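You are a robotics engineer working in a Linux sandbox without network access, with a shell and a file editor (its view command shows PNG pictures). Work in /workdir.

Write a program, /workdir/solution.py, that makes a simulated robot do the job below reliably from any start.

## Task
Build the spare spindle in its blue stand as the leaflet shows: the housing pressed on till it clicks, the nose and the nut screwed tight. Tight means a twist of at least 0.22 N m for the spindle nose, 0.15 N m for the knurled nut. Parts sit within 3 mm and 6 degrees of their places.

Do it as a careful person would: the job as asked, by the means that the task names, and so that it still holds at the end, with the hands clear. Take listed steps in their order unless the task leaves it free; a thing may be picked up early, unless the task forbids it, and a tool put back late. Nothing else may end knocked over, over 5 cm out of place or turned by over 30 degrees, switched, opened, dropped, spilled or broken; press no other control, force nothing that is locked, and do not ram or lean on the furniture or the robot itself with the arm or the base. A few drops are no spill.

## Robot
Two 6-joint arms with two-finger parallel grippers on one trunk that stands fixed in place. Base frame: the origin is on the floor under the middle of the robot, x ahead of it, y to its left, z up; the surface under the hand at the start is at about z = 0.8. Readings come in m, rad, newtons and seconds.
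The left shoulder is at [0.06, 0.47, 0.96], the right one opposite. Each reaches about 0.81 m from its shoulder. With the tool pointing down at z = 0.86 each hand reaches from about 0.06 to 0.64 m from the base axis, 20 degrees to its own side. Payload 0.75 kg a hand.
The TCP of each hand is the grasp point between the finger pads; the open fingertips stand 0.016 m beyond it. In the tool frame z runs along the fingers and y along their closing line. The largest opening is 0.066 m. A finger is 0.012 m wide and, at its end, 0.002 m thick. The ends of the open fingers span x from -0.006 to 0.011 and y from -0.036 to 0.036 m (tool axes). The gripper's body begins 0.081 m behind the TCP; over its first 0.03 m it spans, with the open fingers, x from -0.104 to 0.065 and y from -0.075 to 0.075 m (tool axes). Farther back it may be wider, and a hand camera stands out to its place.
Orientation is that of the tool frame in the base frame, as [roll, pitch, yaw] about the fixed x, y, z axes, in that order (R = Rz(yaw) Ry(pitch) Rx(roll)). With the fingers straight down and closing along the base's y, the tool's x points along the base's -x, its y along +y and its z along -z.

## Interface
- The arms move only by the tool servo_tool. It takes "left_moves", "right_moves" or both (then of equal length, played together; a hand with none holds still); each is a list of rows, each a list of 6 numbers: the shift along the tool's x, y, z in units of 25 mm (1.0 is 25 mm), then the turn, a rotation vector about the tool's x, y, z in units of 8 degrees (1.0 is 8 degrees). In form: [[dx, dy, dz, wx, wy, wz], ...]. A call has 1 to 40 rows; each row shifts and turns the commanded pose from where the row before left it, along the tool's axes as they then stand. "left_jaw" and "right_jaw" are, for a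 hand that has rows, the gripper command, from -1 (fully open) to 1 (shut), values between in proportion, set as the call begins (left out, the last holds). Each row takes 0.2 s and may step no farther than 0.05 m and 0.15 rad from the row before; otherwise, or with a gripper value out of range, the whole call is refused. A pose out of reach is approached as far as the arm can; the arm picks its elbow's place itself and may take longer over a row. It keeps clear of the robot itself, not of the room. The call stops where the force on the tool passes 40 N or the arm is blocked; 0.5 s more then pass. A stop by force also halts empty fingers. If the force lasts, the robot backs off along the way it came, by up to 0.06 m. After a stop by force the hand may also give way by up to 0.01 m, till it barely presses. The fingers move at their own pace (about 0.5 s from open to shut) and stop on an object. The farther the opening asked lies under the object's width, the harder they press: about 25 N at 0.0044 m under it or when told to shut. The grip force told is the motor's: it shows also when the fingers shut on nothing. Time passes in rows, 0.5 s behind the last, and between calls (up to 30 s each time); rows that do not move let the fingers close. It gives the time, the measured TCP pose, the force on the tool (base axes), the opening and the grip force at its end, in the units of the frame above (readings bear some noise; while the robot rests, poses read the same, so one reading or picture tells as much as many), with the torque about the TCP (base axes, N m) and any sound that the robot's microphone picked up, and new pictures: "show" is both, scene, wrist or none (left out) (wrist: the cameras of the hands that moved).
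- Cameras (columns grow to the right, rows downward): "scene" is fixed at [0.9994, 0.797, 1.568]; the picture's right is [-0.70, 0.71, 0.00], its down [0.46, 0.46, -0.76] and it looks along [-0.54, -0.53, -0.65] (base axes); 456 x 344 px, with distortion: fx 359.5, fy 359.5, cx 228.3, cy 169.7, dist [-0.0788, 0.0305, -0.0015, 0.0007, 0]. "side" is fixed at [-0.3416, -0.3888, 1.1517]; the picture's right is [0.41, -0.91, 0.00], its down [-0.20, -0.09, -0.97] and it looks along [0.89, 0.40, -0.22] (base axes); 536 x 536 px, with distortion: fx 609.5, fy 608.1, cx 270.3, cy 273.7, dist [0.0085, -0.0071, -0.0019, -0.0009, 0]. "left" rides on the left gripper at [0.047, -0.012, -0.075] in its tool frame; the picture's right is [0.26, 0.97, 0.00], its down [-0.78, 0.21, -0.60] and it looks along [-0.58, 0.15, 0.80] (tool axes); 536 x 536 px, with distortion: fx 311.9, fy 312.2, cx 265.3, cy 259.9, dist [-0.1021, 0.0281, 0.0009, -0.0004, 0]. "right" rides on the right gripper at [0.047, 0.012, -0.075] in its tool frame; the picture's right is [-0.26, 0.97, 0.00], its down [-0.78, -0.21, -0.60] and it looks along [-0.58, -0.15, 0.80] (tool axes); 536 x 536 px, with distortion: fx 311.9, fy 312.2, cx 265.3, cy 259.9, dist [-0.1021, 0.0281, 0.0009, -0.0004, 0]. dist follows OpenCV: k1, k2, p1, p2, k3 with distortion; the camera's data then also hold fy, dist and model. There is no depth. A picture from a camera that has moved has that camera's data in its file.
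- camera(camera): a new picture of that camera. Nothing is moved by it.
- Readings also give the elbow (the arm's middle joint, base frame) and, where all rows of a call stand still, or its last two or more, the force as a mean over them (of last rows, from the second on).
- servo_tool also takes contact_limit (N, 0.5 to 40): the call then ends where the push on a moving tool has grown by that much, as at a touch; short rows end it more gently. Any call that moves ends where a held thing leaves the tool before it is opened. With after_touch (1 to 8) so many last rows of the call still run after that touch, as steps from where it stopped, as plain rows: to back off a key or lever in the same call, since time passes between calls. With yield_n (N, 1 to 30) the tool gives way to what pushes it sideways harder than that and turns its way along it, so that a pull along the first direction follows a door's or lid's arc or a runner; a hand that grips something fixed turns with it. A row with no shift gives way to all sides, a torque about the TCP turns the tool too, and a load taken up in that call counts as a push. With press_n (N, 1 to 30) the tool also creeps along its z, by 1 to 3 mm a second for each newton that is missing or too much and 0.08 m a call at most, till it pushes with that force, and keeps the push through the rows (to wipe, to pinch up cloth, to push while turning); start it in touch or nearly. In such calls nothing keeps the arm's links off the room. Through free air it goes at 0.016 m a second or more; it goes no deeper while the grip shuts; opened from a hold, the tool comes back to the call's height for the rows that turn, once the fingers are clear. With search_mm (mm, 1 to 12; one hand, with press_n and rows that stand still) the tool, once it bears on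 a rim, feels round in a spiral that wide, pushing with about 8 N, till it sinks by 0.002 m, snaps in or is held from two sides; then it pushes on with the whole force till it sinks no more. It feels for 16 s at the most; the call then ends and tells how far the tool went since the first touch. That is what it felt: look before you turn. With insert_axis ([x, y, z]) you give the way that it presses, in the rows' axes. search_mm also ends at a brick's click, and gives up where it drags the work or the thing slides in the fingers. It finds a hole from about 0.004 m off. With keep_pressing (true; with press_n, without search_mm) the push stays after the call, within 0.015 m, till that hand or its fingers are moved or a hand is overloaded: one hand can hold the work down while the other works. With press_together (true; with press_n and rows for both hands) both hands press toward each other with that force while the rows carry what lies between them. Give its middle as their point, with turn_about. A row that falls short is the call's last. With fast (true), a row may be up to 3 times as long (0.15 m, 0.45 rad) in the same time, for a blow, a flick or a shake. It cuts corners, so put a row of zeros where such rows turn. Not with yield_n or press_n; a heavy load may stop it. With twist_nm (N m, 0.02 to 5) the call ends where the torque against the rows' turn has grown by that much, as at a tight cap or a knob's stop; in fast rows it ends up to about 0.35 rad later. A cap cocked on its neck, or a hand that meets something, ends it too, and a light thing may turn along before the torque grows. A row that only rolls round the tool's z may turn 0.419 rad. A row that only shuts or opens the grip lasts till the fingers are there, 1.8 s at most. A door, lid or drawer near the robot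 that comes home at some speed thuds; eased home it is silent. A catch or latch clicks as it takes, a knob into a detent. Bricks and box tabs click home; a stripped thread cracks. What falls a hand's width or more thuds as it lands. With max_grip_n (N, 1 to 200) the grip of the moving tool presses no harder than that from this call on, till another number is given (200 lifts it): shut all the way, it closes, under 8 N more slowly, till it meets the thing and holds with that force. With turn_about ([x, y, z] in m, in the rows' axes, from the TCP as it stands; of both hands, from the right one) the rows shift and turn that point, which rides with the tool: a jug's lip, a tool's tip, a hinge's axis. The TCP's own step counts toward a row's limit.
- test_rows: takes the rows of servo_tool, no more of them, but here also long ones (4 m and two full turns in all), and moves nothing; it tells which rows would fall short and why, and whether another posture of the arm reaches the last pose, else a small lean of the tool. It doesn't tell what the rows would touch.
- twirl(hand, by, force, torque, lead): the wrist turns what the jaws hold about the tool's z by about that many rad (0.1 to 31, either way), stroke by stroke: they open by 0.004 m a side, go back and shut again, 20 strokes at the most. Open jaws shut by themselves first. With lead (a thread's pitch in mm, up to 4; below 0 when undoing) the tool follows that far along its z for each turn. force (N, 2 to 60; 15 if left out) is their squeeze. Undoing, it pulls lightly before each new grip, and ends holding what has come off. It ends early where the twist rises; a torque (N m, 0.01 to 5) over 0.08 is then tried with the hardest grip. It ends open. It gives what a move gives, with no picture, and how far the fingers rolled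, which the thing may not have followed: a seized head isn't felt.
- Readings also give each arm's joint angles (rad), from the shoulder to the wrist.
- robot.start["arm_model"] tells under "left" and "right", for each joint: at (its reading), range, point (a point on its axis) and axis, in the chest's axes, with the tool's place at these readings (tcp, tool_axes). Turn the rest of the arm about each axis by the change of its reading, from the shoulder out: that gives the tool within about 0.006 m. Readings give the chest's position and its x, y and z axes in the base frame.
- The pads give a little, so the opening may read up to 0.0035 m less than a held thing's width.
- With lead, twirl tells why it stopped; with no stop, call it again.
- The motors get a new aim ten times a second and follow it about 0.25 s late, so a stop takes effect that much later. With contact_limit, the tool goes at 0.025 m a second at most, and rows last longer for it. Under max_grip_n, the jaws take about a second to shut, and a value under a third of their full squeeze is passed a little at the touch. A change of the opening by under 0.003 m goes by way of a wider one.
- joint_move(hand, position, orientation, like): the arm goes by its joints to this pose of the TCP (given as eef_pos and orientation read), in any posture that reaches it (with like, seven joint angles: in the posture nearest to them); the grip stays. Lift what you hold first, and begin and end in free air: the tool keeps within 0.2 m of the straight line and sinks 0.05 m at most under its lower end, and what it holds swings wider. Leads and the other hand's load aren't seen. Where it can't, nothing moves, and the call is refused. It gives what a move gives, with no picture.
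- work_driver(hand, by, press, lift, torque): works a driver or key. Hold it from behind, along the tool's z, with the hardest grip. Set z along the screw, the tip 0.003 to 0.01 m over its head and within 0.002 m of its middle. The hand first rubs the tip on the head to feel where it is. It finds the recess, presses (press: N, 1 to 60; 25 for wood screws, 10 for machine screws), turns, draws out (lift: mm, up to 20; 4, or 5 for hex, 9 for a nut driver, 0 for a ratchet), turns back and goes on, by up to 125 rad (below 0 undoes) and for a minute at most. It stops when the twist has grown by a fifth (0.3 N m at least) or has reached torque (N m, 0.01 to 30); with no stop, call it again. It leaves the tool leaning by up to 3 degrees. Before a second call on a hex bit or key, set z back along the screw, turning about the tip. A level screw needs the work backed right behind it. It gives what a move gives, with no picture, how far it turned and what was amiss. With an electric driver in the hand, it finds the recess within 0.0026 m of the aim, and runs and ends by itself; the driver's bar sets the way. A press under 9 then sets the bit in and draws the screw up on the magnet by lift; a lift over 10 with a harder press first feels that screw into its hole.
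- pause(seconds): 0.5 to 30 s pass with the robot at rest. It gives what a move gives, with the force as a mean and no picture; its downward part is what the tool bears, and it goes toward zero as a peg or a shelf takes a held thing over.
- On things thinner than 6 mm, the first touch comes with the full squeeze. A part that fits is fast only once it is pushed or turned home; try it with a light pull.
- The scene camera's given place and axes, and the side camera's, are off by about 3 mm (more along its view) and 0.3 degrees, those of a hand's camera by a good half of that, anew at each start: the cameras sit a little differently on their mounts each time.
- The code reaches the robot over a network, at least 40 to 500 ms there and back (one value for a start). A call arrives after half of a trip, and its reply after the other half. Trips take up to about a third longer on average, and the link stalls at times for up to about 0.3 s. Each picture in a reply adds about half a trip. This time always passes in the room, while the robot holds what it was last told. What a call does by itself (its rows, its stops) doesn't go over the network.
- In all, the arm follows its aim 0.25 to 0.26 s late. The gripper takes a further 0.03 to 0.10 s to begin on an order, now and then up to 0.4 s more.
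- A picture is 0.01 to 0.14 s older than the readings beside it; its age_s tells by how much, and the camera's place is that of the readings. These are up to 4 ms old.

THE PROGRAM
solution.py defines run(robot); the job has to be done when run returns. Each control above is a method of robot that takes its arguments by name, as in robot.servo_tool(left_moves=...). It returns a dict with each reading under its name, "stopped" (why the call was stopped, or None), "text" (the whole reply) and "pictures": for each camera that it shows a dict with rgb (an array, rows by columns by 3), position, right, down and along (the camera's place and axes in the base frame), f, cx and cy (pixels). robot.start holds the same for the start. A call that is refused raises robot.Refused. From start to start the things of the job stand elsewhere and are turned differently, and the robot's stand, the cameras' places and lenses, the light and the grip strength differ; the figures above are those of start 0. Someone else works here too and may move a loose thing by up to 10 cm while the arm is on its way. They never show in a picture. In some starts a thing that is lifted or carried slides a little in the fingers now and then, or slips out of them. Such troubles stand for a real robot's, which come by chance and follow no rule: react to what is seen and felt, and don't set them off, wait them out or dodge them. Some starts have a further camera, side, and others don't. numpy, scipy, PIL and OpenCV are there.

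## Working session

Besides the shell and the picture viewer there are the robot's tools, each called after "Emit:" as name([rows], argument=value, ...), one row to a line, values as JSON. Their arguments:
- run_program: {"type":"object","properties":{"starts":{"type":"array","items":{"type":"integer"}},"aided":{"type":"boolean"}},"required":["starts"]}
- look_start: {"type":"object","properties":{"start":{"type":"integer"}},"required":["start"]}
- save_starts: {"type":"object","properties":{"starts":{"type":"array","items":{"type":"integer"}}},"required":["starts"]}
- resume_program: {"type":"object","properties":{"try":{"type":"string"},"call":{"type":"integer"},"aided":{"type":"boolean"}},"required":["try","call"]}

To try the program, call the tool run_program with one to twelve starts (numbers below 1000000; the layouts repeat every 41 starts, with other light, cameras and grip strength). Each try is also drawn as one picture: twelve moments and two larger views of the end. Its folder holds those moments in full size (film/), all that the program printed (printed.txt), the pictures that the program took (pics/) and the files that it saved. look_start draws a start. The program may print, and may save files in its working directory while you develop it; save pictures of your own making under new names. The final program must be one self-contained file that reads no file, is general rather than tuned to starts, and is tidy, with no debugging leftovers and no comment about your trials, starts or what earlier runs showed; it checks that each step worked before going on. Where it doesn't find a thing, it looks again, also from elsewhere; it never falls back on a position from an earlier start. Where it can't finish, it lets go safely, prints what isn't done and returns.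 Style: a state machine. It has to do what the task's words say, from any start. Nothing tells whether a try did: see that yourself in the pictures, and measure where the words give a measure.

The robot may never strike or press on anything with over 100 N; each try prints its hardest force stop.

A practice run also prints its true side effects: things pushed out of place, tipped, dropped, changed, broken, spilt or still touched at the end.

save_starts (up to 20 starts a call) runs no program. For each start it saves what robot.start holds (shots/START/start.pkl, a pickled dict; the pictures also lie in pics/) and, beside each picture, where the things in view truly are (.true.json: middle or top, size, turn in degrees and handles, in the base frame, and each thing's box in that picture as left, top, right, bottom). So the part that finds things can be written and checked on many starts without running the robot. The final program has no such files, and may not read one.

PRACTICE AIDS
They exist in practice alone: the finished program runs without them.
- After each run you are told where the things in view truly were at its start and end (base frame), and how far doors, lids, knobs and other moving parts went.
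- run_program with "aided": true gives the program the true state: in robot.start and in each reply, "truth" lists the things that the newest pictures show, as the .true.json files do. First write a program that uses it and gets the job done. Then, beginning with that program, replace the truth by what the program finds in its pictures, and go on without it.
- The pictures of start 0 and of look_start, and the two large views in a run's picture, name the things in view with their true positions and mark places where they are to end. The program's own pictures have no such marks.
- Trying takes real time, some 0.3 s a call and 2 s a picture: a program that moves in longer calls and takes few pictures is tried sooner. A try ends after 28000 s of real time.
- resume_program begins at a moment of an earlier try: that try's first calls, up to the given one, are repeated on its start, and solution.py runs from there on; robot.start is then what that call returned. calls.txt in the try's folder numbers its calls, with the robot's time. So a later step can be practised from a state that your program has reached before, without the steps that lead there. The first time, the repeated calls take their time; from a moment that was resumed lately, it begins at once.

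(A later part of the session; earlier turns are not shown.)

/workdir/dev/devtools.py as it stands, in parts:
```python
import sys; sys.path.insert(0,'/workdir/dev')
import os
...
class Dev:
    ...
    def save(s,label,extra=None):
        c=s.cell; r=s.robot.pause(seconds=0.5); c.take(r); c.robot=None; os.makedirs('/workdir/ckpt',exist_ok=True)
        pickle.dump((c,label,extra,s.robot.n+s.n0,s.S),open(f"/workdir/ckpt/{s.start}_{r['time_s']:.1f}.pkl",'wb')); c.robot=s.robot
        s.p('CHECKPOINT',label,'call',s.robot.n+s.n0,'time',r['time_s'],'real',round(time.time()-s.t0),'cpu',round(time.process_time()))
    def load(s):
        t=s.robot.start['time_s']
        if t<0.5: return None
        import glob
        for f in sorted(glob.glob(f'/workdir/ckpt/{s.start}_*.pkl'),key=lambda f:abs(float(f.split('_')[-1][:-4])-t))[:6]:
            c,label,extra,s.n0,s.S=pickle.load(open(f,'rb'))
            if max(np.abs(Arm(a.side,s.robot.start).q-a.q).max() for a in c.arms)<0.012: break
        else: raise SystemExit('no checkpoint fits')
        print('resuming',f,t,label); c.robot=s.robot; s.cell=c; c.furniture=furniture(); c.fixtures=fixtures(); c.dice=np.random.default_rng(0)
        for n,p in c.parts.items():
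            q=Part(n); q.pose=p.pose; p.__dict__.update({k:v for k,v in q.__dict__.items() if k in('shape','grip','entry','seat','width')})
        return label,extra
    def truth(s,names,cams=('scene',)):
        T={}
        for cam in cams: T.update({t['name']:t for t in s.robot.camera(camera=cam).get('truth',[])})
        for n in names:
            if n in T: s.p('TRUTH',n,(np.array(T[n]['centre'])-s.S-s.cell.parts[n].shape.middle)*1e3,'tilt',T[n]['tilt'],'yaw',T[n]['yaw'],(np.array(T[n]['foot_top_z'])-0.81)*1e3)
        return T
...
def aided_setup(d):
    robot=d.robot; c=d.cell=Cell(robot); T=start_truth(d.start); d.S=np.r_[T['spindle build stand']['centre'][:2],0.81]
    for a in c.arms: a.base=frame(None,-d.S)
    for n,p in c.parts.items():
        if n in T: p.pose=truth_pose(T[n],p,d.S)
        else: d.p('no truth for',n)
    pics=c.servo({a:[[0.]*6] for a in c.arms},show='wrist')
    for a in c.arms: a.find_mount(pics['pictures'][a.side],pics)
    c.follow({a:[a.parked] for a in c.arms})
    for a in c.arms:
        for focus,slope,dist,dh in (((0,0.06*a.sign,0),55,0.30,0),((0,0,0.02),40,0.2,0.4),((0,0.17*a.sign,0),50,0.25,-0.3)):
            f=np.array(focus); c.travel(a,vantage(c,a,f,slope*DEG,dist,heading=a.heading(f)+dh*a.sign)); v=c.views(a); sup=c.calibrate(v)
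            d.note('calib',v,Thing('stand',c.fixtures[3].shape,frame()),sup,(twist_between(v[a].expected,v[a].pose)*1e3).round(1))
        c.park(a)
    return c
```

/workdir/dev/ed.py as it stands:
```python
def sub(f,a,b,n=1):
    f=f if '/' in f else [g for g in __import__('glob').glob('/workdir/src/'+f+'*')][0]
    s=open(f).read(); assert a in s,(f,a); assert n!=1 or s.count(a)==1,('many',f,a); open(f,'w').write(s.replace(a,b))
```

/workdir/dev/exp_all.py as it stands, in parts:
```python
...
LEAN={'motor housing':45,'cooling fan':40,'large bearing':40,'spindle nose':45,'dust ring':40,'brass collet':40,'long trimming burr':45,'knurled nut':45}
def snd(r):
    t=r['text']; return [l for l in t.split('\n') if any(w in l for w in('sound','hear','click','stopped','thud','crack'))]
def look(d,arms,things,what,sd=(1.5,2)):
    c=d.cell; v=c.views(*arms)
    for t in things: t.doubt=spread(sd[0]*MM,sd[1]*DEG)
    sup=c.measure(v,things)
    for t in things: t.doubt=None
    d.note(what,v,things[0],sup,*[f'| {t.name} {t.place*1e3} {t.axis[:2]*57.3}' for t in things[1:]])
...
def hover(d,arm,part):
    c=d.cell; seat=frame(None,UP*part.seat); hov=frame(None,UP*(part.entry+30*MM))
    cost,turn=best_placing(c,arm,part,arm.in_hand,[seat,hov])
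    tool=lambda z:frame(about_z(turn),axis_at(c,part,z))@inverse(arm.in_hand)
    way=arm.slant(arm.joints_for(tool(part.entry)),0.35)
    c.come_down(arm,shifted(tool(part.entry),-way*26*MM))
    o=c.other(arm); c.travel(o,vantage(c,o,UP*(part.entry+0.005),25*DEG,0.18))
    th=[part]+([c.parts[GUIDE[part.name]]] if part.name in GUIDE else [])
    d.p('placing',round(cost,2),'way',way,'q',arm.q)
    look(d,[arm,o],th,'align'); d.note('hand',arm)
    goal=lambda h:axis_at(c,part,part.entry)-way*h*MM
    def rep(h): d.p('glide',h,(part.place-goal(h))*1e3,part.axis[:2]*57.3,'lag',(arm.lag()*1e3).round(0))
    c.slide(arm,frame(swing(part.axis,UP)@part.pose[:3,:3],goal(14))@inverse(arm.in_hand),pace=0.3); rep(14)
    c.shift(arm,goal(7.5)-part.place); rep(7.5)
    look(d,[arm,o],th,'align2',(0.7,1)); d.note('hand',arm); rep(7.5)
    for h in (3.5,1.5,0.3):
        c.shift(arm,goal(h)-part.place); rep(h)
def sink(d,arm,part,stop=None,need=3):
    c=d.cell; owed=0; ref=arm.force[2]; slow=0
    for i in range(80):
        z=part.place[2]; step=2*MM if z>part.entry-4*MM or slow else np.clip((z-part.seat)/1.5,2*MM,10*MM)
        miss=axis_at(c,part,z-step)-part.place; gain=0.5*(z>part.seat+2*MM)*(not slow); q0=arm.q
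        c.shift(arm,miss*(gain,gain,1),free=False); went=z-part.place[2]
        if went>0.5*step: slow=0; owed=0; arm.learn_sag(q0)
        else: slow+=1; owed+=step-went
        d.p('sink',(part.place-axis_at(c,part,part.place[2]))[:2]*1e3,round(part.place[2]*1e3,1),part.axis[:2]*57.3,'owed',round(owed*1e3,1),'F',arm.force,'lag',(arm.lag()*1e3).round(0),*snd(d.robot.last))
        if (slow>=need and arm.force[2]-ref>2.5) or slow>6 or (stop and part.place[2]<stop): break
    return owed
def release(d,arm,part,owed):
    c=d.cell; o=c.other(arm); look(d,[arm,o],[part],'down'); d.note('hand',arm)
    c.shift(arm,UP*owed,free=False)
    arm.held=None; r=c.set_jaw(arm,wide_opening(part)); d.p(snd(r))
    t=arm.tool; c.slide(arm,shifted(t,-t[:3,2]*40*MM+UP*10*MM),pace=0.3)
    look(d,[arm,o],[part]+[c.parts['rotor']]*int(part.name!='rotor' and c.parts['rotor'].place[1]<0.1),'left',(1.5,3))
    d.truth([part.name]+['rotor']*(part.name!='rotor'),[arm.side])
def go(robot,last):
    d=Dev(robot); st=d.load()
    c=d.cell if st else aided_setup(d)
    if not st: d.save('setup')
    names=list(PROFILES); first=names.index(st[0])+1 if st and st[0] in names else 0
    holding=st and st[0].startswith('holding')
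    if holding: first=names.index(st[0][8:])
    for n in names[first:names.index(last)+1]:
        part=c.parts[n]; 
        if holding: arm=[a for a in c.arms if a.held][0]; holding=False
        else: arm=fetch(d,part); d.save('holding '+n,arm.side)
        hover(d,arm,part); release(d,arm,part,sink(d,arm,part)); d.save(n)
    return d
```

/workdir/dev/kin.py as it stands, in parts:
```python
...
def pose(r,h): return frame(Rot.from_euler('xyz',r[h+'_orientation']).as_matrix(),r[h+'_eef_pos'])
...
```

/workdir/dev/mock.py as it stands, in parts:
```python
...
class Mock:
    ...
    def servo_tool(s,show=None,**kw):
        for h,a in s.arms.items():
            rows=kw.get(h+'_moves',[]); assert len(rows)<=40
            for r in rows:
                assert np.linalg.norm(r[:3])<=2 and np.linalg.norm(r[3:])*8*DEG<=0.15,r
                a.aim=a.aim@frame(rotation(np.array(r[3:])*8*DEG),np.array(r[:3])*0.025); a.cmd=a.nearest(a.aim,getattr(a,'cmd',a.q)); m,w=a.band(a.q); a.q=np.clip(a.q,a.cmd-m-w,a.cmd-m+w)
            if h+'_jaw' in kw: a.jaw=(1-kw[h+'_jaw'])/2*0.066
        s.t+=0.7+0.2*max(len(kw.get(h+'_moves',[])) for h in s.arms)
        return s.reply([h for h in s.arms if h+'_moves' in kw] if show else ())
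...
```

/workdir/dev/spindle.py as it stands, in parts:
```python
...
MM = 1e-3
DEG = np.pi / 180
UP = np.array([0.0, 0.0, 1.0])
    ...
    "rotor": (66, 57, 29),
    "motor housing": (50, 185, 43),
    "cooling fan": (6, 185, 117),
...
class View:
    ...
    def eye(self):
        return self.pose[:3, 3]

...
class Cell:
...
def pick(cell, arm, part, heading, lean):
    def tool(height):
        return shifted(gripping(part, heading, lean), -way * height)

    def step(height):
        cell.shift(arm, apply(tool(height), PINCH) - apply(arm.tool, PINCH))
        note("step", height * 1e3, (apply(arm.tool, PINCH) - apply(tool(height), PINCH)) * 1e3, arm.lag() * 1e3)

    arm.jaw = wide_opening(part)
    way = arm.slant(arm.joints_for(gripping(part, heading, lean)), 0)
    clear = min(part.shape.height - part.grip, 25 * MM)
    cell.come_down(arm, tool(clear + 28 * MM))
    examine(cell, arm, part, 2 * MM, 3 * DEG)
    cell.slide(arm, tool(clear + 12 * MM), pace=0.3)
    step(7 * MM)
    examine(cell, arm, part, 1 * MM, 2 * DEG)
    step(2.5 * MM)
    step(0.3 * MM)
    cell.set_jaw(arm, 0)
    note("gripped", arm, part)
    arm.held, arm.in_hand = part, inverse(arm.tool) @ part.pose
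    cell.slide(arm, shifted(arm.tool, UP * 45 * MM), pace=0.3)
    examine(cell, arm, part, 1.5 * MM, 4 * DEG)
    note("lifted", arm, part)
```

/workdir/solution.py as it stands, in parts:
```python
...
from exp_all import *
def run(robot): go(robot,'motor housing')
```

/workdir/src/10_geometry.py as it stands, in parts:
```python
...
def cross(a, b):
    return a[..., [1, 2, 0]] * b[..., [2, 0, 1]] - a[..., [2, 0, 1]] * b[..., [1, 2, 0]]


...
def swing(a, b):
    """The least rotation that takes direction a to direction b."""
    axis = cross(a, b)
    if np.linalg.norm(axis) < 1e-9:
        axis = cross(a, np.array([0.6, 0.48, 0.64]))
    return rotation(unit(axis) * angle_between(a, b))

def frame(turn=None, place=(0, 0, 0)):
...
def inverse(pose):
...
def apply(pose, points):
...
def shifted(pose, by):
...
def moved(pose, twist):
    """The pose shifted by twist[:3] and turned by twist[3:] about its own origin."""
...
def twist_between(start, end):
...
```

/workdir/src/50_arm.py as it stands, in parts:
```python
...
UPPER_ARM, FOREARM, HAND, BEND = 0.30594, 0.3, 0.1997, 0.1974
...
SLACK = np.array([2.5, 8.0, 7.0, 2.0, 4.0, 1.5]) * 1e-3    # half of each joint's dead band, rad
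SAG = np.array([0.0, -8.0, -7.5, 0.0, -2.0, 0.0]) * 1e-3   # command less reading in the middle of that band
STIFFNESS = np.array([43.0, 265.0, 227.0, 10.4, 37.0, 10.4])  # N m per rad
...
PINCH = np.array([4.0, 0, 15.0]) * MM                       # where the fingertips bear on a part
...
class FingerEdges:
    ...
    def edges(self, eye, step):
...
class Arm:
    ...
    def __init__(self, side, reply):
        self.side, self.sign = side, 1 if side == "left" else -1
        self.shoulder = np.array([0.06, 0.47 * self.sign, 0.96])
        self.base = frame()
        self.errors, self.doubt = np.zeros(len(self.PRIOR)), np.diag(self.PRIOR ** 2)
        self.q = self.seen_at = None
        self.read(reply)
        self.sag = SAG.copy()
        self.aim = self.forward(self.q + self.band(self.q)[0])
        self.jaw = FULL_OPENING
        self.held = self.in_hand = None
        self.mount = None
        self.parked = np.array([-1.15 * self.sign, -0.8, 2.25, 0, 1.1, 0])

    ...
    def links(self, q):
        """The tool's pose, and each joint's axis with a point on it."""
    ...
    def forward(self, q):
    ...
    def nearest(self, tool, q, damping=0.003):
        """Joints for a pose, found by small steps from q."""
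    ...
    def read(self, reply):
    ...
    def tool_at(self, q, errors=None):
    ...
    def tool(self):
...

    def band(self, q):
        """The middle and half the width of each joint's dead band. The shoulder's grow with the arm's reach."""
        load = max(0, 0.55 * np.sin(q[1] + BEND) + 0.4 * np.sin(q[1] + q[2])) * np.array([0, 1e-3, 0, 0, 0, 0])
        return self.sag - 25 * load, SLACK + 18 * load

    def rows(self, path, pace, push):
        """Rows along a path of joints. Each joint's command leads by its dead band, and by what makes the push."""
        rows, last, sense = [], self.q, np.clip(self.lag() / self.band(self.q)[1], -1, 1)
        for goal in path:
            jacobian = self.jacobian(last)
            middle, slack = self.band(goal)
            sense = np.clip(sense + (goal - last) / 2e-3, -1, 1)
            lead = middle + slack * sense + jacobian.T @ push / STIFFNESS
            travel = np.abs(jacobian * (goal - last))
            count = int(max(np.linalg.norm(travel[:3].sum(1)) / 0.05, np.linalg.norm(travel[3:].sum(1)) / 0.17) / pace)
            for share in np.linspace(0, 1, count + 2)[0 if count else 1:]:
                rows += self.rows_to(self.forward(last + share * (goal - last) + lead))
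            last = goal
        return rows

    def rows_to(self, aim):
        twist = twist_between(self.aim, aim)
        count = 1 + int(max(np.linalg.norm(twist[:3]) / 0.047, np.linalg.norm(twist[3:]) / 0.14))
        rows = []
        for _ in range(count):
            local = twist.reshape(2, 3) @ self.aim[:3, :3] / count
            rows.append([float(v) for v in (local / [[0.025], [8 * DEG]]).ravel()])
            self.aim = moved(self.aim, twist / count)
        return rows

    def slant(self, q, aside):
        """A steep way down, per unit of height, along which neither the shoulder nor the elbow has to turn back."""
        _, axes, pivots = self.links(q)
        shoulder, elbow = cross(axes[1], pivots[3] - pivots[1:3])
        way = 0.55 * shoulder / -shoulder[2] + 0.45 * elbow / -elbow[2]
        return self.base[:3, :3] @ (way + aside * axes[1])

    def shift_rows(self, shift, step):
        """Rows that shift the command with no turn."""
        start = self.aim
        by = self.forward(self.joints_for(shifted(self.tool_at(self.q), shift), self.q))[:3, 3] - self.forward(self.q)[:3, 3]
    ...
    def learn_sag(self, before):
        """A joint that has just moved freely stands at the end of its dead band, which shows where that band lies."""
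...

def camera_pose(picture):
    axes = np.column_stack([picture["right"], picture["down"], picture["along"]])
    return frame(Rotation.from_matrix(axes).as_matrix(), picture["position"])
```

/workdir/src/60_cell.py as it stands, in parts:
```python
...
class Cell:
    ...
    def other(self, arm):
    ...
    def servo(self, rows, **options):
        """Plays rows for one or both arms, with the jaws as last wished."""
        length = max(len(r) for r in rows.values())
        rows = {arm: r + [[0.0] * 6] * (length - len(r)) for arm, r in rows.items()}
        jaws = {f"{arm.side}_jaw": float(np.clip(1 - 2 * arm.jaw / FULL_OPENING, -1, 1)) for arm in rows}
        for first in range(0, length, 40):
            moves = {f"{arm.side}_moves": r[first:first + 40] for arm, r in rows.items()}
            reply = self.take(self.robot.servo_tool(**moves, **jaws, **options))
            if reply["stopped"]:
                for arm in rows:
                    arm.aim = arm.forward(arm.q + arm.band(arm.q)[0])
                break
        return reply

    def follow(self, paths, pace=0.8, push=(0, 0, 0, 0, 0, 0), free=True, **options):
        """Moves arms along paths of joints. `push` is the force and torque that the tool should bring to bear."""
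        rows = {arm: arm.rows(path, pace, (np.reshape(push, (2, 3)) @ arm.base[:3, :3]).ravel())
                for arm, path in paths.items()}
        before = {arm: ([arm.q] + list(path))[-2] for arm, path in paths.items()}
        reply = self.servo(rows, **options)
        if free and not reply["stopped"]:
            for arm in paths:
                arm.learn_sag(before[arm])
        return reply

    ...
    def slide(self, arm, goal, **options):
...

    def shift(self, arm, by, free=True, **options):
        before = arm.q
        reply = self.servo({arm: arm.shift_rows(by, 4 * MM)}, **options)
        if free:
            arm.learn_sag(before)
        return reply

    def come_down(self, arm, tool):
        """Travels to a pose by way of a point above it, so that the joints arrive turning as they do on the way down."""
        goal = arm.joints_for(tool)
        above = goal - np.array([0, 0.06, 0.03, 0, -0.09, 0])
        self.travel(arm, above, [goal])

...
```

```bash
cd /workdir; cat runs/022_start7/notes.txt | grep -v "hand\|gripped" | sed 's/  */ /g' | cut -c1-170
```

```text
[33] placing 0.12 way [ 0.19 0.35 -1. ] q [-1.01 0.55 1.48 0.22 0.55 -0.19]
[34] #1 align rear cover [-6.48 -8.38 56.01] tilt [-0.1 -0.4] stand:357/0.66 cover:633/0.53 stand:464/0.69 cover:155/0.54
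[35] glide 14 [1.75 1.02 0.06] [ 0.01 -0.04] lag [ 2. 21. 7. -2. -4. 1.]
[36] glide 7.5 [ 0.05 -0.71 -0.73] [ 0.02 -0.04] lag [ 3. 21. 7. 2. -4. -1.]
[37] #2 align2 rear cover [-1.55 -3.11 39.25] tilt [0. 0.1] stand:382/0.67 cover:633/0.55 stand:355/0.71 cover:226/0.59
[37] glide 7.5 [-0.13 -0.49 -1.25] [0.04 0.07] lag [ 3. 20. 6. 1. -2. -0.]
[38] glide 3.5 [-0.15 -0.6 1.25] [0.01 0.12] lag [ 3. 21. 7. -2. -4. 2.]
[39] glide 1.5 [-0.17 0.38 0.37] [0.07 0.17] lag [ 2. 22. 7. 0. -4. 1.]
[40] glide 0.3 [-0.89 0.26 -0.03] [0.09 0.12] lag [ 3. 22. 5. 1. -4. -1.]
[41] sink [-0.51 -0.06] 30.6 [-0.01 0.12] owed 0.0 F [ 0.1 -0.9 0.1] lag [ 3. 21. 4. 2. -4. -1.]
[42] sink [-0.57 0.02] 28.2 [-0.02 0.12] owed 0.0 F [ 0.3 -0.6 1.3] lag [ 3. 21. 3. 2. -4. -2.]
[43] sink [-0.48 0.43] 25.6 [0.03 0.02] owed 0.0 F [0.6 0.1 0.7] lag [ 2. 21. 3. 2. -4. -2.]
[44] sink [-0.03 -0.02] 25.5 [-0.06 0.16] owed 1.9 F [-1.4 1.4 2.4] lag [ 2. 23. 5. 3. -5. -3.]
[45] sink [ 0.3 -0.45] 25.4 [-0.12 0.26] owed 3.9 F [-3.9 4.7 5.3] lag [ 2. 26. 7. 5. -8. -5.]
[46] sink [ 0.42 -0.47] 25.3 [-0.25 0.31] owed 5.8 F [-5.4 6.2 9.5] lag [ 3. 29. 7. -0. -10. 0.]
[47] #3 down rear cover [ 0.19 -0.37 25.09] tilt [-0.3 0.4] stand:399/0.70 cover:559/0.59 stand:329/0.73 cover:179/0.70
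[49] []
[51] #4 left rear cover [ 0.32 -0.46 25.15] tilt [-0.5 0.7] stand:390/0.76 cover:504/0.60 stand:329/0.71 cover:315/0.65
[52] TRUTH rear cover [ 0. 0. 25.] tilt 0 yaw -32.0 [25. 51.]
[52] TRUTH rotor [ 80. 225. 2.] tilt 0 yaw -90.0 [ 2. 158.]
[53] CHECKPOINT rear cover call 53 time 113.9 real 59 cpu 6
[53] small bearing left 1.31 lean 35
[57] #5 examine small bearing [-19.85 235.18 -0.03] tilt [0.2 0.2] bearing:234/0.70
[59] step 7.0 [1.03 0.1 0.57] [ 0.58 20.8 7.06 1.14 -3.95 -1.56]
[60] #6 examine small bearing [-19.9 234.78 0.62] tilt [-0. 0.] bearing:281/0.62
[61] step 2.5 [0.34 1.45 0.21] [-2.6 21.05 6.66 2.01 -3.78 -1.39]
[62] step 0.3 [ 0.2 0.56 -0.49] [-2.72 20.68 6.64 0.7 -4.04 -1.42]
[65] #7 examine small bearing [-19.98 235.81 47.97] tilt [-0.5 -0.4] bearing:234/0.69
[65] lifted left open 24.8 pinch [-20. 235.25 57.03] F [-0.1 -0.4 -2.9] grip pt [-0.61 0.22 -0.11] lean 34.3 side 0.2
[66] TRUTH small bearing [-19. 235. 48.] tilt 0 yaw -15.0 [48. 60.]
[67] CHECKPOINT holding small bearing call 67 time 144.0 real 88 cpu 10
[70] placing 0.02 way [ 0.2 0.31 -1. ] q [-0.96 0.54 1.43 -0.05 0.62 0.24]
[71] #8 align small bearing [-5.73 -7.89 72.98] tilt [ 0.4 -0.8] stand:346/0.68 bearing:235/0.67 cover:572/0.57 stand:272/0.82 bearing:85/0.71 cover:300/0.70 | rear cover
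[72] glide 14 [0.35 0.01 0.45] [0.15 0. ] lag [ 2. 21. 7. -2. -4. 1.]
[73] glide 7.5 [-0.09 -0.11 0.77] [-0.01 0.06] lag [ 3. 21. 7. -3. -4. 2.]
[74] #9 align2 small bearing [-1.31 -2.56 58.67] tilt [0.1 0.1] stand:348/0.74 bearing:234/0.72 cover:504/0.52 stand:264/0.82 bearing:83/0.73 cover:256/0.72 | rear cover 
[74] glide 7.5 [-0.2 0.18 0.17] [0.09 0.1 ] lag [ 2. 21. 6. 1. -3. -1.]
[75] glide 3.5 [-0.73 0.56 -0.35] [0.09 0.04] lag [ 2. 21. 7. -1. -4. 1.]
[76] glide 1.5 [ 0.02 0.45 -0.45] [0.08 0.03] lag [ 2. 21. 4. -2. -3. 2.]
[77] glide 0.3 [ 0.05 0.61 -1.89] [ 0.25 -0.15] lag [ 1. 21. 5. -0. -4. 1.]
[78] sink [0.14 0.2 ] 48.4 [ 0.2 -0.05] owed 1.0 F [-0.6 -0.8 1. ] lag [ 0. 23. 5. 1. -4. 0.]
[79] sink [0.12 0.11] 46.7 [ 0.33 -0.12] owed 0.0 F [-0.5 0.4 2.1] lag [ 0. 21. 7. 2. -6. -1.]
[80] sink [ 0.37 -0.21] 46.4 [ 0.2 -0.05] owed 1.7 F [-2.9 2.5 3.9] lag [ 1. 24. 9. -1. -7. 1.]
[81] sink [ 0.43 -0.43] 46.3 [0.12 0.11] owed 3.6 F [-4.7 6.2 10.2] lag [ 0. 27. 8. 0. -7. 1.]
[82] sink [ 0.47 -0.55] 46.3 [-0. 0.17] owed 5.6 F [-6.1 7.9 12.8] lag [ 1. 31. 8. -4. -8. 5.]
[83] #10 down small bearing [ 0.51 -0.52 46.52] tilt [ 0.2 -0.4] stand:387/0.76 bearing:190/0.74 stand:263/0.81 bearing:56/0.79
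[85] []
[87] #11 left small bearing [ 0.1 0.19 44.9 ] tilt [0.8 0. ] stand:344/0.72 bearing:171/0.75 stand:294/0.81 bearing:117/0.81
[88] TRUTH small bearing [ 0. 0. 45.] tilt 0 yaw -144.0 [45. 57.]
[88] TRUTH rotor [ 80. 225. 2.] tilt 0 yaw -90.0 [ 2. 158.]
[89] CHECKPOINT small bearing call 89 time 180.4 real 141 cpu 13
[89] rotor left 1.53 lean 30
[93] #12 examine rotor [ 82.64 226.84 3.62] tilt [-2.2 -1.6] rotor:445/0.66
[95] step 7.0 [-1.51 -0.49 -0.73] [-2.07 19.78 6.9 1.64 -4.07 -1.08]
[96] #13 examine rotor [ 83.89 226.96 4.74] tilt [-3. -1.7] rotor:506/0.63
[97] step 2.5 [-0.55 -0.95 0.75] [ 0.03 20.27 6.11 1.97 -3.84 -1.86]
[98] step 0.3 [0.54 0.17 0.14] [ 0.45 19.74 7.13 2.03 -4.02 -2.14]
[101] #14 examine rotor [ 83.13 228.16 46.42] tilt [-3.9 -2.3] rotor:470/0.63
[101] lifted left open 28.5 pinch [ 79.07 225.52 112.09] F [ 0.7 -1.1 -6.2] grip pt [ 0.27 0.14 -0.31] lean 27.6 side 0.4
[103] TRUTH rotor [ 78. 226. 63.] tilt 1 yaw -90.0 [ 63. 219.]
[104] CHECKPOINT holding rotor call 104 time 213.5 real 178 cpu 17
[107] placing 0.01 way [ 0.33 0.14 -1. ] q [-0.97 0.52 1.2 -0.01 0.99 0.2 ]
[108] #15 align rotor [-11.61 -2.14 81.16] tilt [ 0.6 -0.5] stand:141/0.70 rotor:472/0.58 bearing:136/0.78 stand:309/0.79 rotor:244/0.39 bearing:132/0.65 | small bearing 
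[109] glide 14 [-0.27 -0.85 -0.19] [0.18 0.14] lag [ 2. 21. 7. -2. -4. 1.]
[110] glide 7.5 [-0.69 0.17 -0.6 ] [0.24 0.17] lag [ 2. 22. 7. -2. -4. 1.]
[111] #16 align2 rotor [-3.49 0.06 62.27] tilt [ 0.6 -0.3] stand:161/0.66 rotor:473/0.58 bearing:116/0.71 stand:308/0.79 rotor:239/0.45 bearing:132/0.66 | small bearing [
[111] glide 7.5 [-1.45 0.88 -2.23] [ 0.56 -0.26] lag [ 3. 19. 7. -4. -5. 5.]
[112] glide 3.5 [-1.22 1.37 -0.83] [ 0.72 -0.31] lag [ 2. 22. -2. -2. -3. 2.]
[113] glide 1.5 [-0.26 -0.08 1. ] [ 0.72 -0.18] lag [ 3. 22. -5. -1. -2. 2.]
[114] glide 0.3 [ 0.56 -0.48 0.72] [ 0.67 -0.08] lag [ 2. 21. -2. -1. -4. 1.]
[115] sink [ 0.88 -1.03] 55.9 [ 0.67 -0.08] owed 0.0 F [-0.7 0.1 -1.5] lag [ 2. 20. 4. -1. -4. 1.]
[116] sink [ 1.17 -1.47] 54.6 [0.62 0.02] owed 0.0 F [-0.5 0.2 -1.6] lag [ 2. 18. 8. 0. -4. 1.]
[117] sink [ 0.5 -0.98] 51.1 [0.62 0.02] owed 0.0 F [ 1.2 -3.6 -0.3] lag [ 2. 16. 7. -0. -4. 1.]
[118] sink [ 0.89 -0.94] 44.6 [0.41 0.36] owed 0.0 F [ 1. -3.2 0. ] lag [ 2. 21. 7. -0. -4. 2.]
[119] sink [ 0.42 -0.35] 34.1 [0.44 0.25] owed 0.0 F [ 0.4 -0.9 -1.2] lag [ 2. 21. 7. -1. -4. 2.]
[120] sink [ 0.28 -0.16] 31.9 [0.34 0.33] owed 0.0 F [ 0.5 -1. 6.4] lag [ 2. 22. 7. -1. -4. 1.]
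[121] sink [ 0.89 -0.98] 31.9 [0.22 0.59] owed 2.0 F [-1.4 -0.1 8.1] lag [ 1. 24. 9. 1. -3. -2.]
[122] sink [ 1.26 -1.44] 31.9 [0.13 0.8 ] owed 4.0 F [-1.7 0.2 9.5] lag [ 1. 27. 10. 3. -3. -3.]
[123] sink [ 1.55 -2.14] 31.9 [0.06 0.95] owed 6.0 F [-0.9 -0.7 10.4] lag [ 1. 29. 13. 2. -4. 0.]
[124] #17 down rotor [ 1.73 -1.86 31.61] tilt [-0.1 0.4] stand:232/0.69 rotor:439/0.63 stand:309/0.79 rotor:181/0.45
[126] []
[128] #18 left rotor [ 0.57 -0.6 30.54] tilt [-0.1 0.2] stand:184/0.69 rotor:410/0.58 stand:308/0.79 rotor:228/0.60
[129] TRUTH rotor [ 1. 0. 29.] tilt 0 yaw -170.0 [ 29. 185.]
[130] CHECKPOINT rotor call 130 time 253.4 real 238 cpu 22
[130] motor housing left 0.19 lean 30
[134] #19 examine motor housing [ 54.25 105.27 0.06] tilt [-0.6 -1.1] stand:146/0.77 housing:495/0.52
[136] step 7.0 [ 0.38 -0.36 -0.61] [-2.22 19.96 7.12 1.74 -4.01 -1.23]
[137] #20 examine motor housing [ 52.37 104.7 1.26] tilt [-0.4 0. ] stand:89/0.79 housing:830/0.57
[138] step 2.5 [ 0.17 0.12 -1.39] [-2.33 15.69 7.06 1.91 -4.05 -1.35]
[139] step 0.3 [ 0.03 0.15 -0.29] [-2.53 15.37 6.66 1.88 -3.57 -1.48]
[142] #21 examine motor housing [ 48.29 107.48 37.07] tilt [ 0.4 -0.6] stand:143/0.79 housing:715/0.58
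[142] lifted left open 51.1 pinch [ 48.29 107.36 86.78] F [ 0.3 0. -6.9] grip pt [-0.63 -0.09 0. ] lean 28.8 side 1.1
[143] TRUTH motor housing [ 50. 106. 37.5] tilt 1 yaw 39.0 [ 37. 112.]
[144] CHECKPOINT holding motor housing call 144 time 281.3 real 269 cpu 25
[147] placing 0.0 way [ 0.49 -0.09 -1. ] q [-0.97 0.49 0.87 0.02 1.33 0.16]
[148] #22 align motor housing [-11.75 -0.82 211.55] tilt [ 0. -0.] stand:26/0.67 housing:715/0.57 rotor:52/0.82 stand:42/0.61 housing:285/0.71 rotor:207/0.79 | rotor [ 0.
[149] glide 14 [ 1.9 -1.22 5.93] [-0.43 0.3 ] lag [ 3. -23. 14. -3. -4. 2.]
[150] glide 7.5 [-0.49 0.48 -6.69] [-0.01 -0.14] lag [ 2. -24. 7. -1. -4. 1.]
[151] #23 align2 motor housing [ -5.12 0.11 186.48] tilt [-0.1 -0.1] stand:26/0.66 housing:717/0.55 rotor:81/0.73 stand:40/0.62 housing:339/0.63 rotor:162/0.79 | rotor [ 
[151] glide 7.5 [ 0.11 0.6 -6.02] [-0.06 -0.13] lag [ 2. -24. 6. -2. -4. 2.]
[152] glide 3.5 [-0.51 1.16 2.03] [-0.28 0.09] lag [ 2. -12. -7. -2. 4. 2.]
[153] glide 1.5 [-0.88 0.73 4.89] [-0.38 0.3 ] lag [ 2. -7. -0. -2. -4. 2.]
[154] glide 0.3 [ 0.99 -0.73 5.12] [-0.75 0.76] lag [ 2. -5. 7. -2. -4. 1.]
[155] sink [0.27 0.01] 185.0 [-0.59 0.52] owed 0.0 F [ 3.8 -6.2 -2.5] lag [ 2. -8. 6. -2. -4. -0.]
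[156] sink [0.18 0.18] 182.7 [-0.53 0.41] owed 0.0 F [ 4. -5.1 -1.7] lag [ 2. -10. 7. -2. -4. 1.]
[157] sink [0.4 0.34] 179.6 [-0.49 0.31] owed 0.0 F [ 3.2 -5.1 -0.4] lag [ 1. -12. 7. -2. -4. 1.]
[158] sink [0.19 0.07] 169.2 [-0.48 0.31] owed 0.0 F [ 4.6 -5.3 -2.3] lag [ 1. -16. 7. -2. -4. 1.]
[159] sink [-0.13 0.19] 157.9 [-0.37 0.3 ] owed 0.0 F [ 4.4 -6. -2.4] lag [ 0. -18. 7. 0. -4. -1.]
[160] sink [-0.49 0.42] 146.5 [-0.32 0.19] owed 0.0 F [ 4.8 -6.8 -2. ] lag [ 0. -21. 7. -0. -4. -0.]
[161] sink [-0.86 1.18] 136.9 [-0.32 0.19] owed 0.0 F [ 5.5 -6. -2.1] lag [ 0. -19. 7. -0. -4. -0.]
[162] sink [-0.93 1.05] 129.1 [-0.49 0.31] owed 0.0 F [ 3.2 -5.6 -2.9] lag [ 1. -15. 7. -1. -4. -1.]
[163] sink [-1.1 1.49] 120.3 [-0.54 0.53] owed 0.0 F [ 3.3 -4.4 -2.7] lag [ -0. -10. 6. 1. -4. -2.]
[164] sink [-0.64 0.79] 114.6 [-0.8 0.85] owed 0.0 F [ 3.7 -4.3 -2.3] lag [ 0. -3. 7. -1. -4. 0.]
[165] sink [-1.01 0.85] 106.0 [-0.97 0.96] owed 0.0 F [ 2.4 -2.1 -2.8] lag [ 1. 1. 7. -2. -4. 2.]
[166] sink [-0.02 -0.03] 101.4 [-1.38 1.6 ] owed 5.4 F [ 1.2 -2.6 -2.6] lag [ 1. 10. 4. -0. 2. -1.]
[167] sink [-0.24 -0.15] 99.9 [-1.37 1.6 ] owed 0.0 F [ 2.5 -2.5 -2.7] lag [ 1. 11. 6. -1. -3. 0.]
[168] sink [ 0.01 -0.49] 94.1 [-1.61 1.86] owed 0.0 F [ 0.3 -0.8 -2.4] lag [ 2. 15. 7. -2. -4. 2.]
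[169] sink [-0.2 -0.72] 88.6 [-1.78 2.22] owed 0.0 F [ 0.6 -0.4 -2.5] lag [ 2. 21. 7. -1. -4. 2.]
[170] sink [-0.43 -0.12] 79.7 [-1.89 2.3 ] owed 0.0 F [ 0.3 -1.8 -2.3] lag [ 3. 22. 7. -2. -4. 2.]
[171] sink [-0.25 -0.32] 70.4 [-1.99 2.37] owed 0.0 F [ 1. -2.6 -2.3] lag [ 3. 21. 7. -2. -4. 1.]
[172] sink [-0.84 0.01] 59.7 [-1.96 2.38] owed 0.0 F [ 0.6 -1.5 -2.3] lag [ 3. 21. 7. -2. -4. 2.]
[173] sink [-0.35 0.18] 49.6 [-1.98 2.37] owed 0.0 F [-1.2 -0.7 -1.5] lag [ 2. 21. 7. -1. -4. 1.]
[174] sink [-0.44 -0.52] 46.7 [-2.01 2.42] owed 0.0 F [-0.9 -0.3 0.2] lag [ 3. 21. 8. -1. -4. 2.]
[175] sink [ 0.06 -1.12] 46.1 [-2.15 2.73] owed 1.8 F [ 0.5 -2.1 4. ] lag [ 3. 24. 7. 0. -0. 1.]
[176] sink [ 0.23 -2.19] 45.5 [-2.27 3.11] owed 3.3 F [ 0.7 -3.1 3.7] lag [ 3. 27. 5. 1. 6. 5.] heard: snap
[177] sink [ 0.28 -2.31] 45.4 [-2.23 3.13] owed 5.2 F [-0.7 -1.9 4.4] lag [ 3. 28. 9. 1. -0. 6.]
[178] #24 down motor housing [ 0.23 -0. 44.69] tilt [-1.9 1.5] stand:270/0.65 housing:631/0.52 stand:25/0.73 housing:155/0.66
[180] []
[182] #25 left motor housing [-0.35 0.71 44.72] tilt [-0.3 0.4] stand:172/0.64 housing:533/0.57 rotor:238/0.71 stand:28/0.63 housing:238/0.69 rotor:131/0.77 | rotor [-0.4
[183] TRUTH motor housing [ 0. 0. 44.5] tilt 0 yaw 21.0 [ 44. 119.]
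[183] TRUTH rotor [ 0. 0. 29.] tilt 0 yaw -170.0 [ 29. 185.]
[184] CHECKPOINT motor housing call 184 time 338.4 real 341 cpu 30
```

```bash
cd /workdir; python - <<'E'
import sys; sys.path.insert(0,'/workdir/dev')
from ed import sub
s=open('src/50_arm.py').read()
a=s.index("    def band(self"); b=s.index("def camera_pose")
s=s[:a]+'''    def band(self, q):
        """Command less reading of each joint while it turns back and forth. The shoulder's band grows with the reach."""
        reach = max(0, 0.55 * np.sin(q[1] + BEND) + 0.4 * np.sin(q[1] + q[2]))
        return self.edges - np.outer([43e-3, 7e-3], [0, reach, 0, 0, 0, 0])

    def lag(self):
        return self.nearest(self.aim, self.q, 0.02) - self.q

    def learn_band(self, before):
        """A joint that has just moved freely stands at an edge of its dead band, which shows where that edge lies."""
        motion, (low, high) = self.q - before, self.lag() - self.band(self.q)
        back, forth = (0.9 * np.clip(sense * motion / 3e-3 - 0.7, 0, 1) for sense in (-1, 1))
        low, high = np.where(low < 0, 0.7 + back / 4, back) * low, np.where(high > 0, 0.7 + forth / 4, forth) * high
        width = np.clip(self.edges[1] - self.edges[0] + 0.3 * (high - low), 1.2 * SLACK, 3.5 * SLACK)
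        self.edges = np.where(abs(low) > abs(high), self.edges[0] + low + np.outer([0, 1], width),
                              self.edges[1] + high - np.outer([1, 0], width))

    def rows(self, path, pace, push):
        """Rows along a path of joints. Each joint's command leads by its dead band, and by what makes the push."""
        low, high = self.band(self.q)
        rows, last, within = [], self.q, np.clip((self.lag() - low) / (high - low), 0, 1)
        for goal in path:
            jacobian, (low, high) = self.jacobian(last), self.band(goal)
            within = np.clip(within + (goal - last) / 4e-3, 0, 1)
            lead = low + within * (high - low) + jacobian.T @ push / STIFFNESS
            travel = np.abs(jacobian * (goal - last))
            count = int(max(np.linalg.norm(travel[:3].sum(1)) / 0.05, np.linalg.norm(travel[3:].sum(1)) / 0.17) / pace)
            for share in np.linspace(0, 1, count + 2)[0 if count else 1:]:
                rows += self.rows_to(self.forward(last + share * (goal - last) + lead))
            last = goal
        return rows

    def rows_to(self, aim, step=0.047):
        twist = twist_between(self.aim, aim)
        count = 1 + int(max(np.linalg.norm(twist[:3]) / step, np.linalg.norm(twist[3:]) / 0.14))
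        rows = []
        for _ in range(count):
            local = twist.reshape(2, 3) @ self.aim[:3, :3] / count
            rows.append([float(v) for v in (local / [[0.025], [8 * DEG]]).ravel()])
            self.aim = moved(self.aim, twist / count)
        return rows

    def nudged(self, point, shift, turn):
        """The command that shifts a point of the tool so far, though some joints may stay within their dead bands."""
        low, high = self.band(self.q)
        lag, jacobian = np.clip(self.lag(), low, high), self.jacobian(self.q)
        joints = np.linalg.solve(jacobian.T @ jacobian + 1e-4 * np.eye(6), jacobian.T)
        here = apply(self.tool_at(self.q), point)
        lever = np.array([apply(self.tool_at(self.q + step), point) - here for step in np.eye(6) * 1e-6]).T / 1e-6
        command = np.concatenate([shift, turn]).reshape(2, 3) @ self.base[:3, :3]
        for _ in range(200):
            lead = lag + joints @ command.ravel()
            command[0] += 0.4 * (shift - lever @ (lead - np.clip(lead, low, high))) @ self.base[:3, :3]
        return moved(self.aim, command.ravel())

    def slant(self, q, aside):
        """A steep way down, per unit of height, along which neither the shoulder nor the elbow has to turn back."""
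        _, axes, pivots = self.links(q)
        shoulder, elbow = cross(axes[1], pivots[3] - pivots[1:3])
        way = 0.5 * shoulder / -shoulder[2] + 0.5 * elbow / -elbow[2] + UP
        return self.base[:3, :3] @ (way / max(1, np.linalg.norm(way) / 0.3) - UP + aside * axes[1])


'''+s[b:]
s=s.replace('''        self.sag = SAG.copy()
        self.aim = self.forward(self.q + self.band(self.q)[0])''','''        self.edges = np.array([SAG - SLACK, SAG + SLACK])
        self.aim = self.forward(self.q + self.band(self.q).mean(0))''')
open('src/50_arm.py','w').write(s)
sub('60',"arm.band(arm.q)[0])","arm.band(arm.q).mean(0))")
sub('60',"arm.learn_sag(before[arm])","arm.learn_band(before[arm])")
s=open('src/60_cell.py').read(); a=s.index("    def shift(self"); b=s.index("    def come_down")
s=s[:a]+'''    def nudge(self, arm, point, to, turn=(0, 0, 0), free=True, **options):
        """Moves a point of the tool to a place nearby."""
        before, aim = arm.q, arm.nudged(point, to - apply(arm.tool, point), turn)
        reply = self.servo({arm: arm.rows_to(aim, 5 * MM)}, **options)
        if free:
            arm.learn_band(before)
        return reply

    def ease(self, arm, by):
        return self.servo({arm: arm.rows_to(shifted(arm.aim, by @ arm.base[:3, :3]), 5 * MM)})

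'''+s[b:]
open('src/60_cell.py','w').write(s)
sub('70','''    def step(height):
        cell.shift(arm, apply(tool(height), PINCH) - apply(arm.tool, PINCH))
''','''    def step(height, turn=(0, 0, 0)):
        cell.nudge(arm, PINCH, apply(tool(height), PINCH), turn)
''')
sub('70',"    cell.slide(arm, tool(clear + 12 * MM), pace=0.3)\n","    step(clear + 12 * MM, twist_between(arm.tool, tool(0))[3:])\n")
sub('70',", arm.lag() * 1e3)",")")
sub('30','"motor housing": (50, 185, 43)','"motor housing": (50, 185, 44.5)')
f='dev/exp_all.py'
sub(f,"    c.slide(arm,frame(swing(part.axis,UP)@part.pose[:3,:3],goal(14))@inverse(arm.in_hand),pace=0.3); rep(14)","    c.nudge(arm,arm.in_hand[:3,3],goal(14),cross(part.axis,UP)); rep(14)")
sub(f,"c.shift(arm,goal(7.5)-part.place)","c.nudge(arm,arm.in_hand[:3,3],goal(7.5))")
sub(f,"c.shift(arm,goal(h)-part.place)","c.nudge(arm,arm.in_hand[:3,3],goal(h))")
sub(f,"c.shift(arm,miss*(gain,gain,1),free=False)","c.nudge(arm,arm.in_hand[:3,3],part.place+miss*(gain,gain,1),free=False)")
sub(f,"arm.learn_sag","arm.learn_band")
sub(f,"c.shift(arm,UP*owed,free=False)","c.ease(arm,UP*owed)")
sub(f,"(arm.lag()*1e3).round(0)","band(arm)",2)
sub(f,"def snd(r):","def band(arm):\n    lo,hi=arm.band(arm.q); return ((2*arm.lag()-lo-hi)/(hi-lo)).round(1)\ndef snd(r):")
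sub('dev/mock.py',"m,w=a.band(a.q); a.q=np.clip(a.q,a.cmd-m-w,a.cmd-m+w)","lo,hi=a.band(a.q); a.q=np.clip(a.q,a.cmd-hi,a.cmd-lo)")
sub('dev/devtools.py',"        for n,p in c.parts.items():\n            q=Part","        for a in c.arms:\n            if not hasattr(a,'edges'): a.edges=np.array([a.sag-SLACK,a.sag+SLACK])\n        for n,p in c.parts.items():\n            q=Part")
sub(f,"        hover(d,arm,part); release(d,arm,part,sink(d,arm,part)); d.save(n)","        hover(d,arm,part); owed=sink(d,arm,part)\n        if n in('spindle nose','knurled nut'): d.save('on '+n,owed); look(d,[arm,c.other(arm)],[part],'on'); d.truth([n],[arm.side]); break\n        release(d,arm,part,owed); d.save(n)")
E
python build.py; sed -i "s/go(robot,'motor housing')/go(robot,'spindle nose')/" solution.py; sed -i 's/for i in range(80):/for i in range(45):/' dev/exp_all.py; timeout 300 python dev/mock.py 7;  grep "glide\|lean [0-9]*$" /tmp/mock_start7/notes.txt | cut -c1-150 | tail -32 | head -16
```

```text
1133 lines
[16] rear cover left 1.39 lean 35
[33] glide 14 [-0.48  0.32 -0.14] [0.01 0.01] lag [ 1.  1.  1. -1. -1.  1.]
[34] glide 7.5 [-0.18  0.19  0.01] [0.02 0.01] lag [ 1.  1.  1. -1. -1.  1.]
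[35] glide 7.5 [-0.18  0.19  0.01] [0.02 0.01] lag [ 1.  1.  1. -1. -1.  1.]
[36] glide 3.5 [-0.11  0.12  0.02] [0.02 0.02] lag [ 1.  1.  1. -1. -1.  1.]
[37] glide 1.5 [-0.05  0.06  0.01] [0.02 0.02] lag [ 1.  1.  1. -1. -1.  1.]
[38] glide 0.3 [-0.04  0.04 -0.  ] [0.02 0.02] lag [ 1.  1.  1. -1. -1.  1.]
[89] small bearing left 2.06 lean 35Traceback (most recent call last):
  File "/workdir/dev/mock.py", line 34, in <module>
    runpy.run_path('/workdir/solution.py')['run'](Mock(int(sys.argv[1])))
    ~~~~~~~~~~~~~~~~~~~~~~~~~~~~~~~~~~~~~~~~~~~~~^^^^^^^^^^^^^^^^^^^^^^^^
  File "/workdir/solution.py", line 3, in run
    def run(robot): go(robot,'spindle nose')
                    ~~^^^^^^^^^^^^^^^^^^^^^^
  File "/workdir/dev/exp_all.py", line 78, in go
    else: arm=fetch(d,part); d.save('holding '+n,arm.side)
              ~~~~~^^^^^^^^
  File "/workdir/dev/exp_all.py", line 30, in fetch
    pick(c,arm,part,heading,lean)
    ~~~~^^^^^^^^^^^^^^^^^^^^^^^^^
  File "/workdir/dev/spindle.py", line 1121, in pick
    cell.come_down(arm, tool(clear + 28 * MM))
    ~~~~~~~~~~~~~~^^^^^^^^^^^^^^^^^^^^^^^^^^^^
  File "/workdir/dev/spindle.py", line 897, in come_down
    self.travel(arm, above, [goal])
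    ~~~~~~~~~~~^^^^^^^^^^^^^^^^^^^^
  File "/workdir/dev/spindle.py", line 1005, in travel
    raise Trouble(f"the {arm.side} arm has no clear way")
spindle.Trouble: the left arm has no clear way
```

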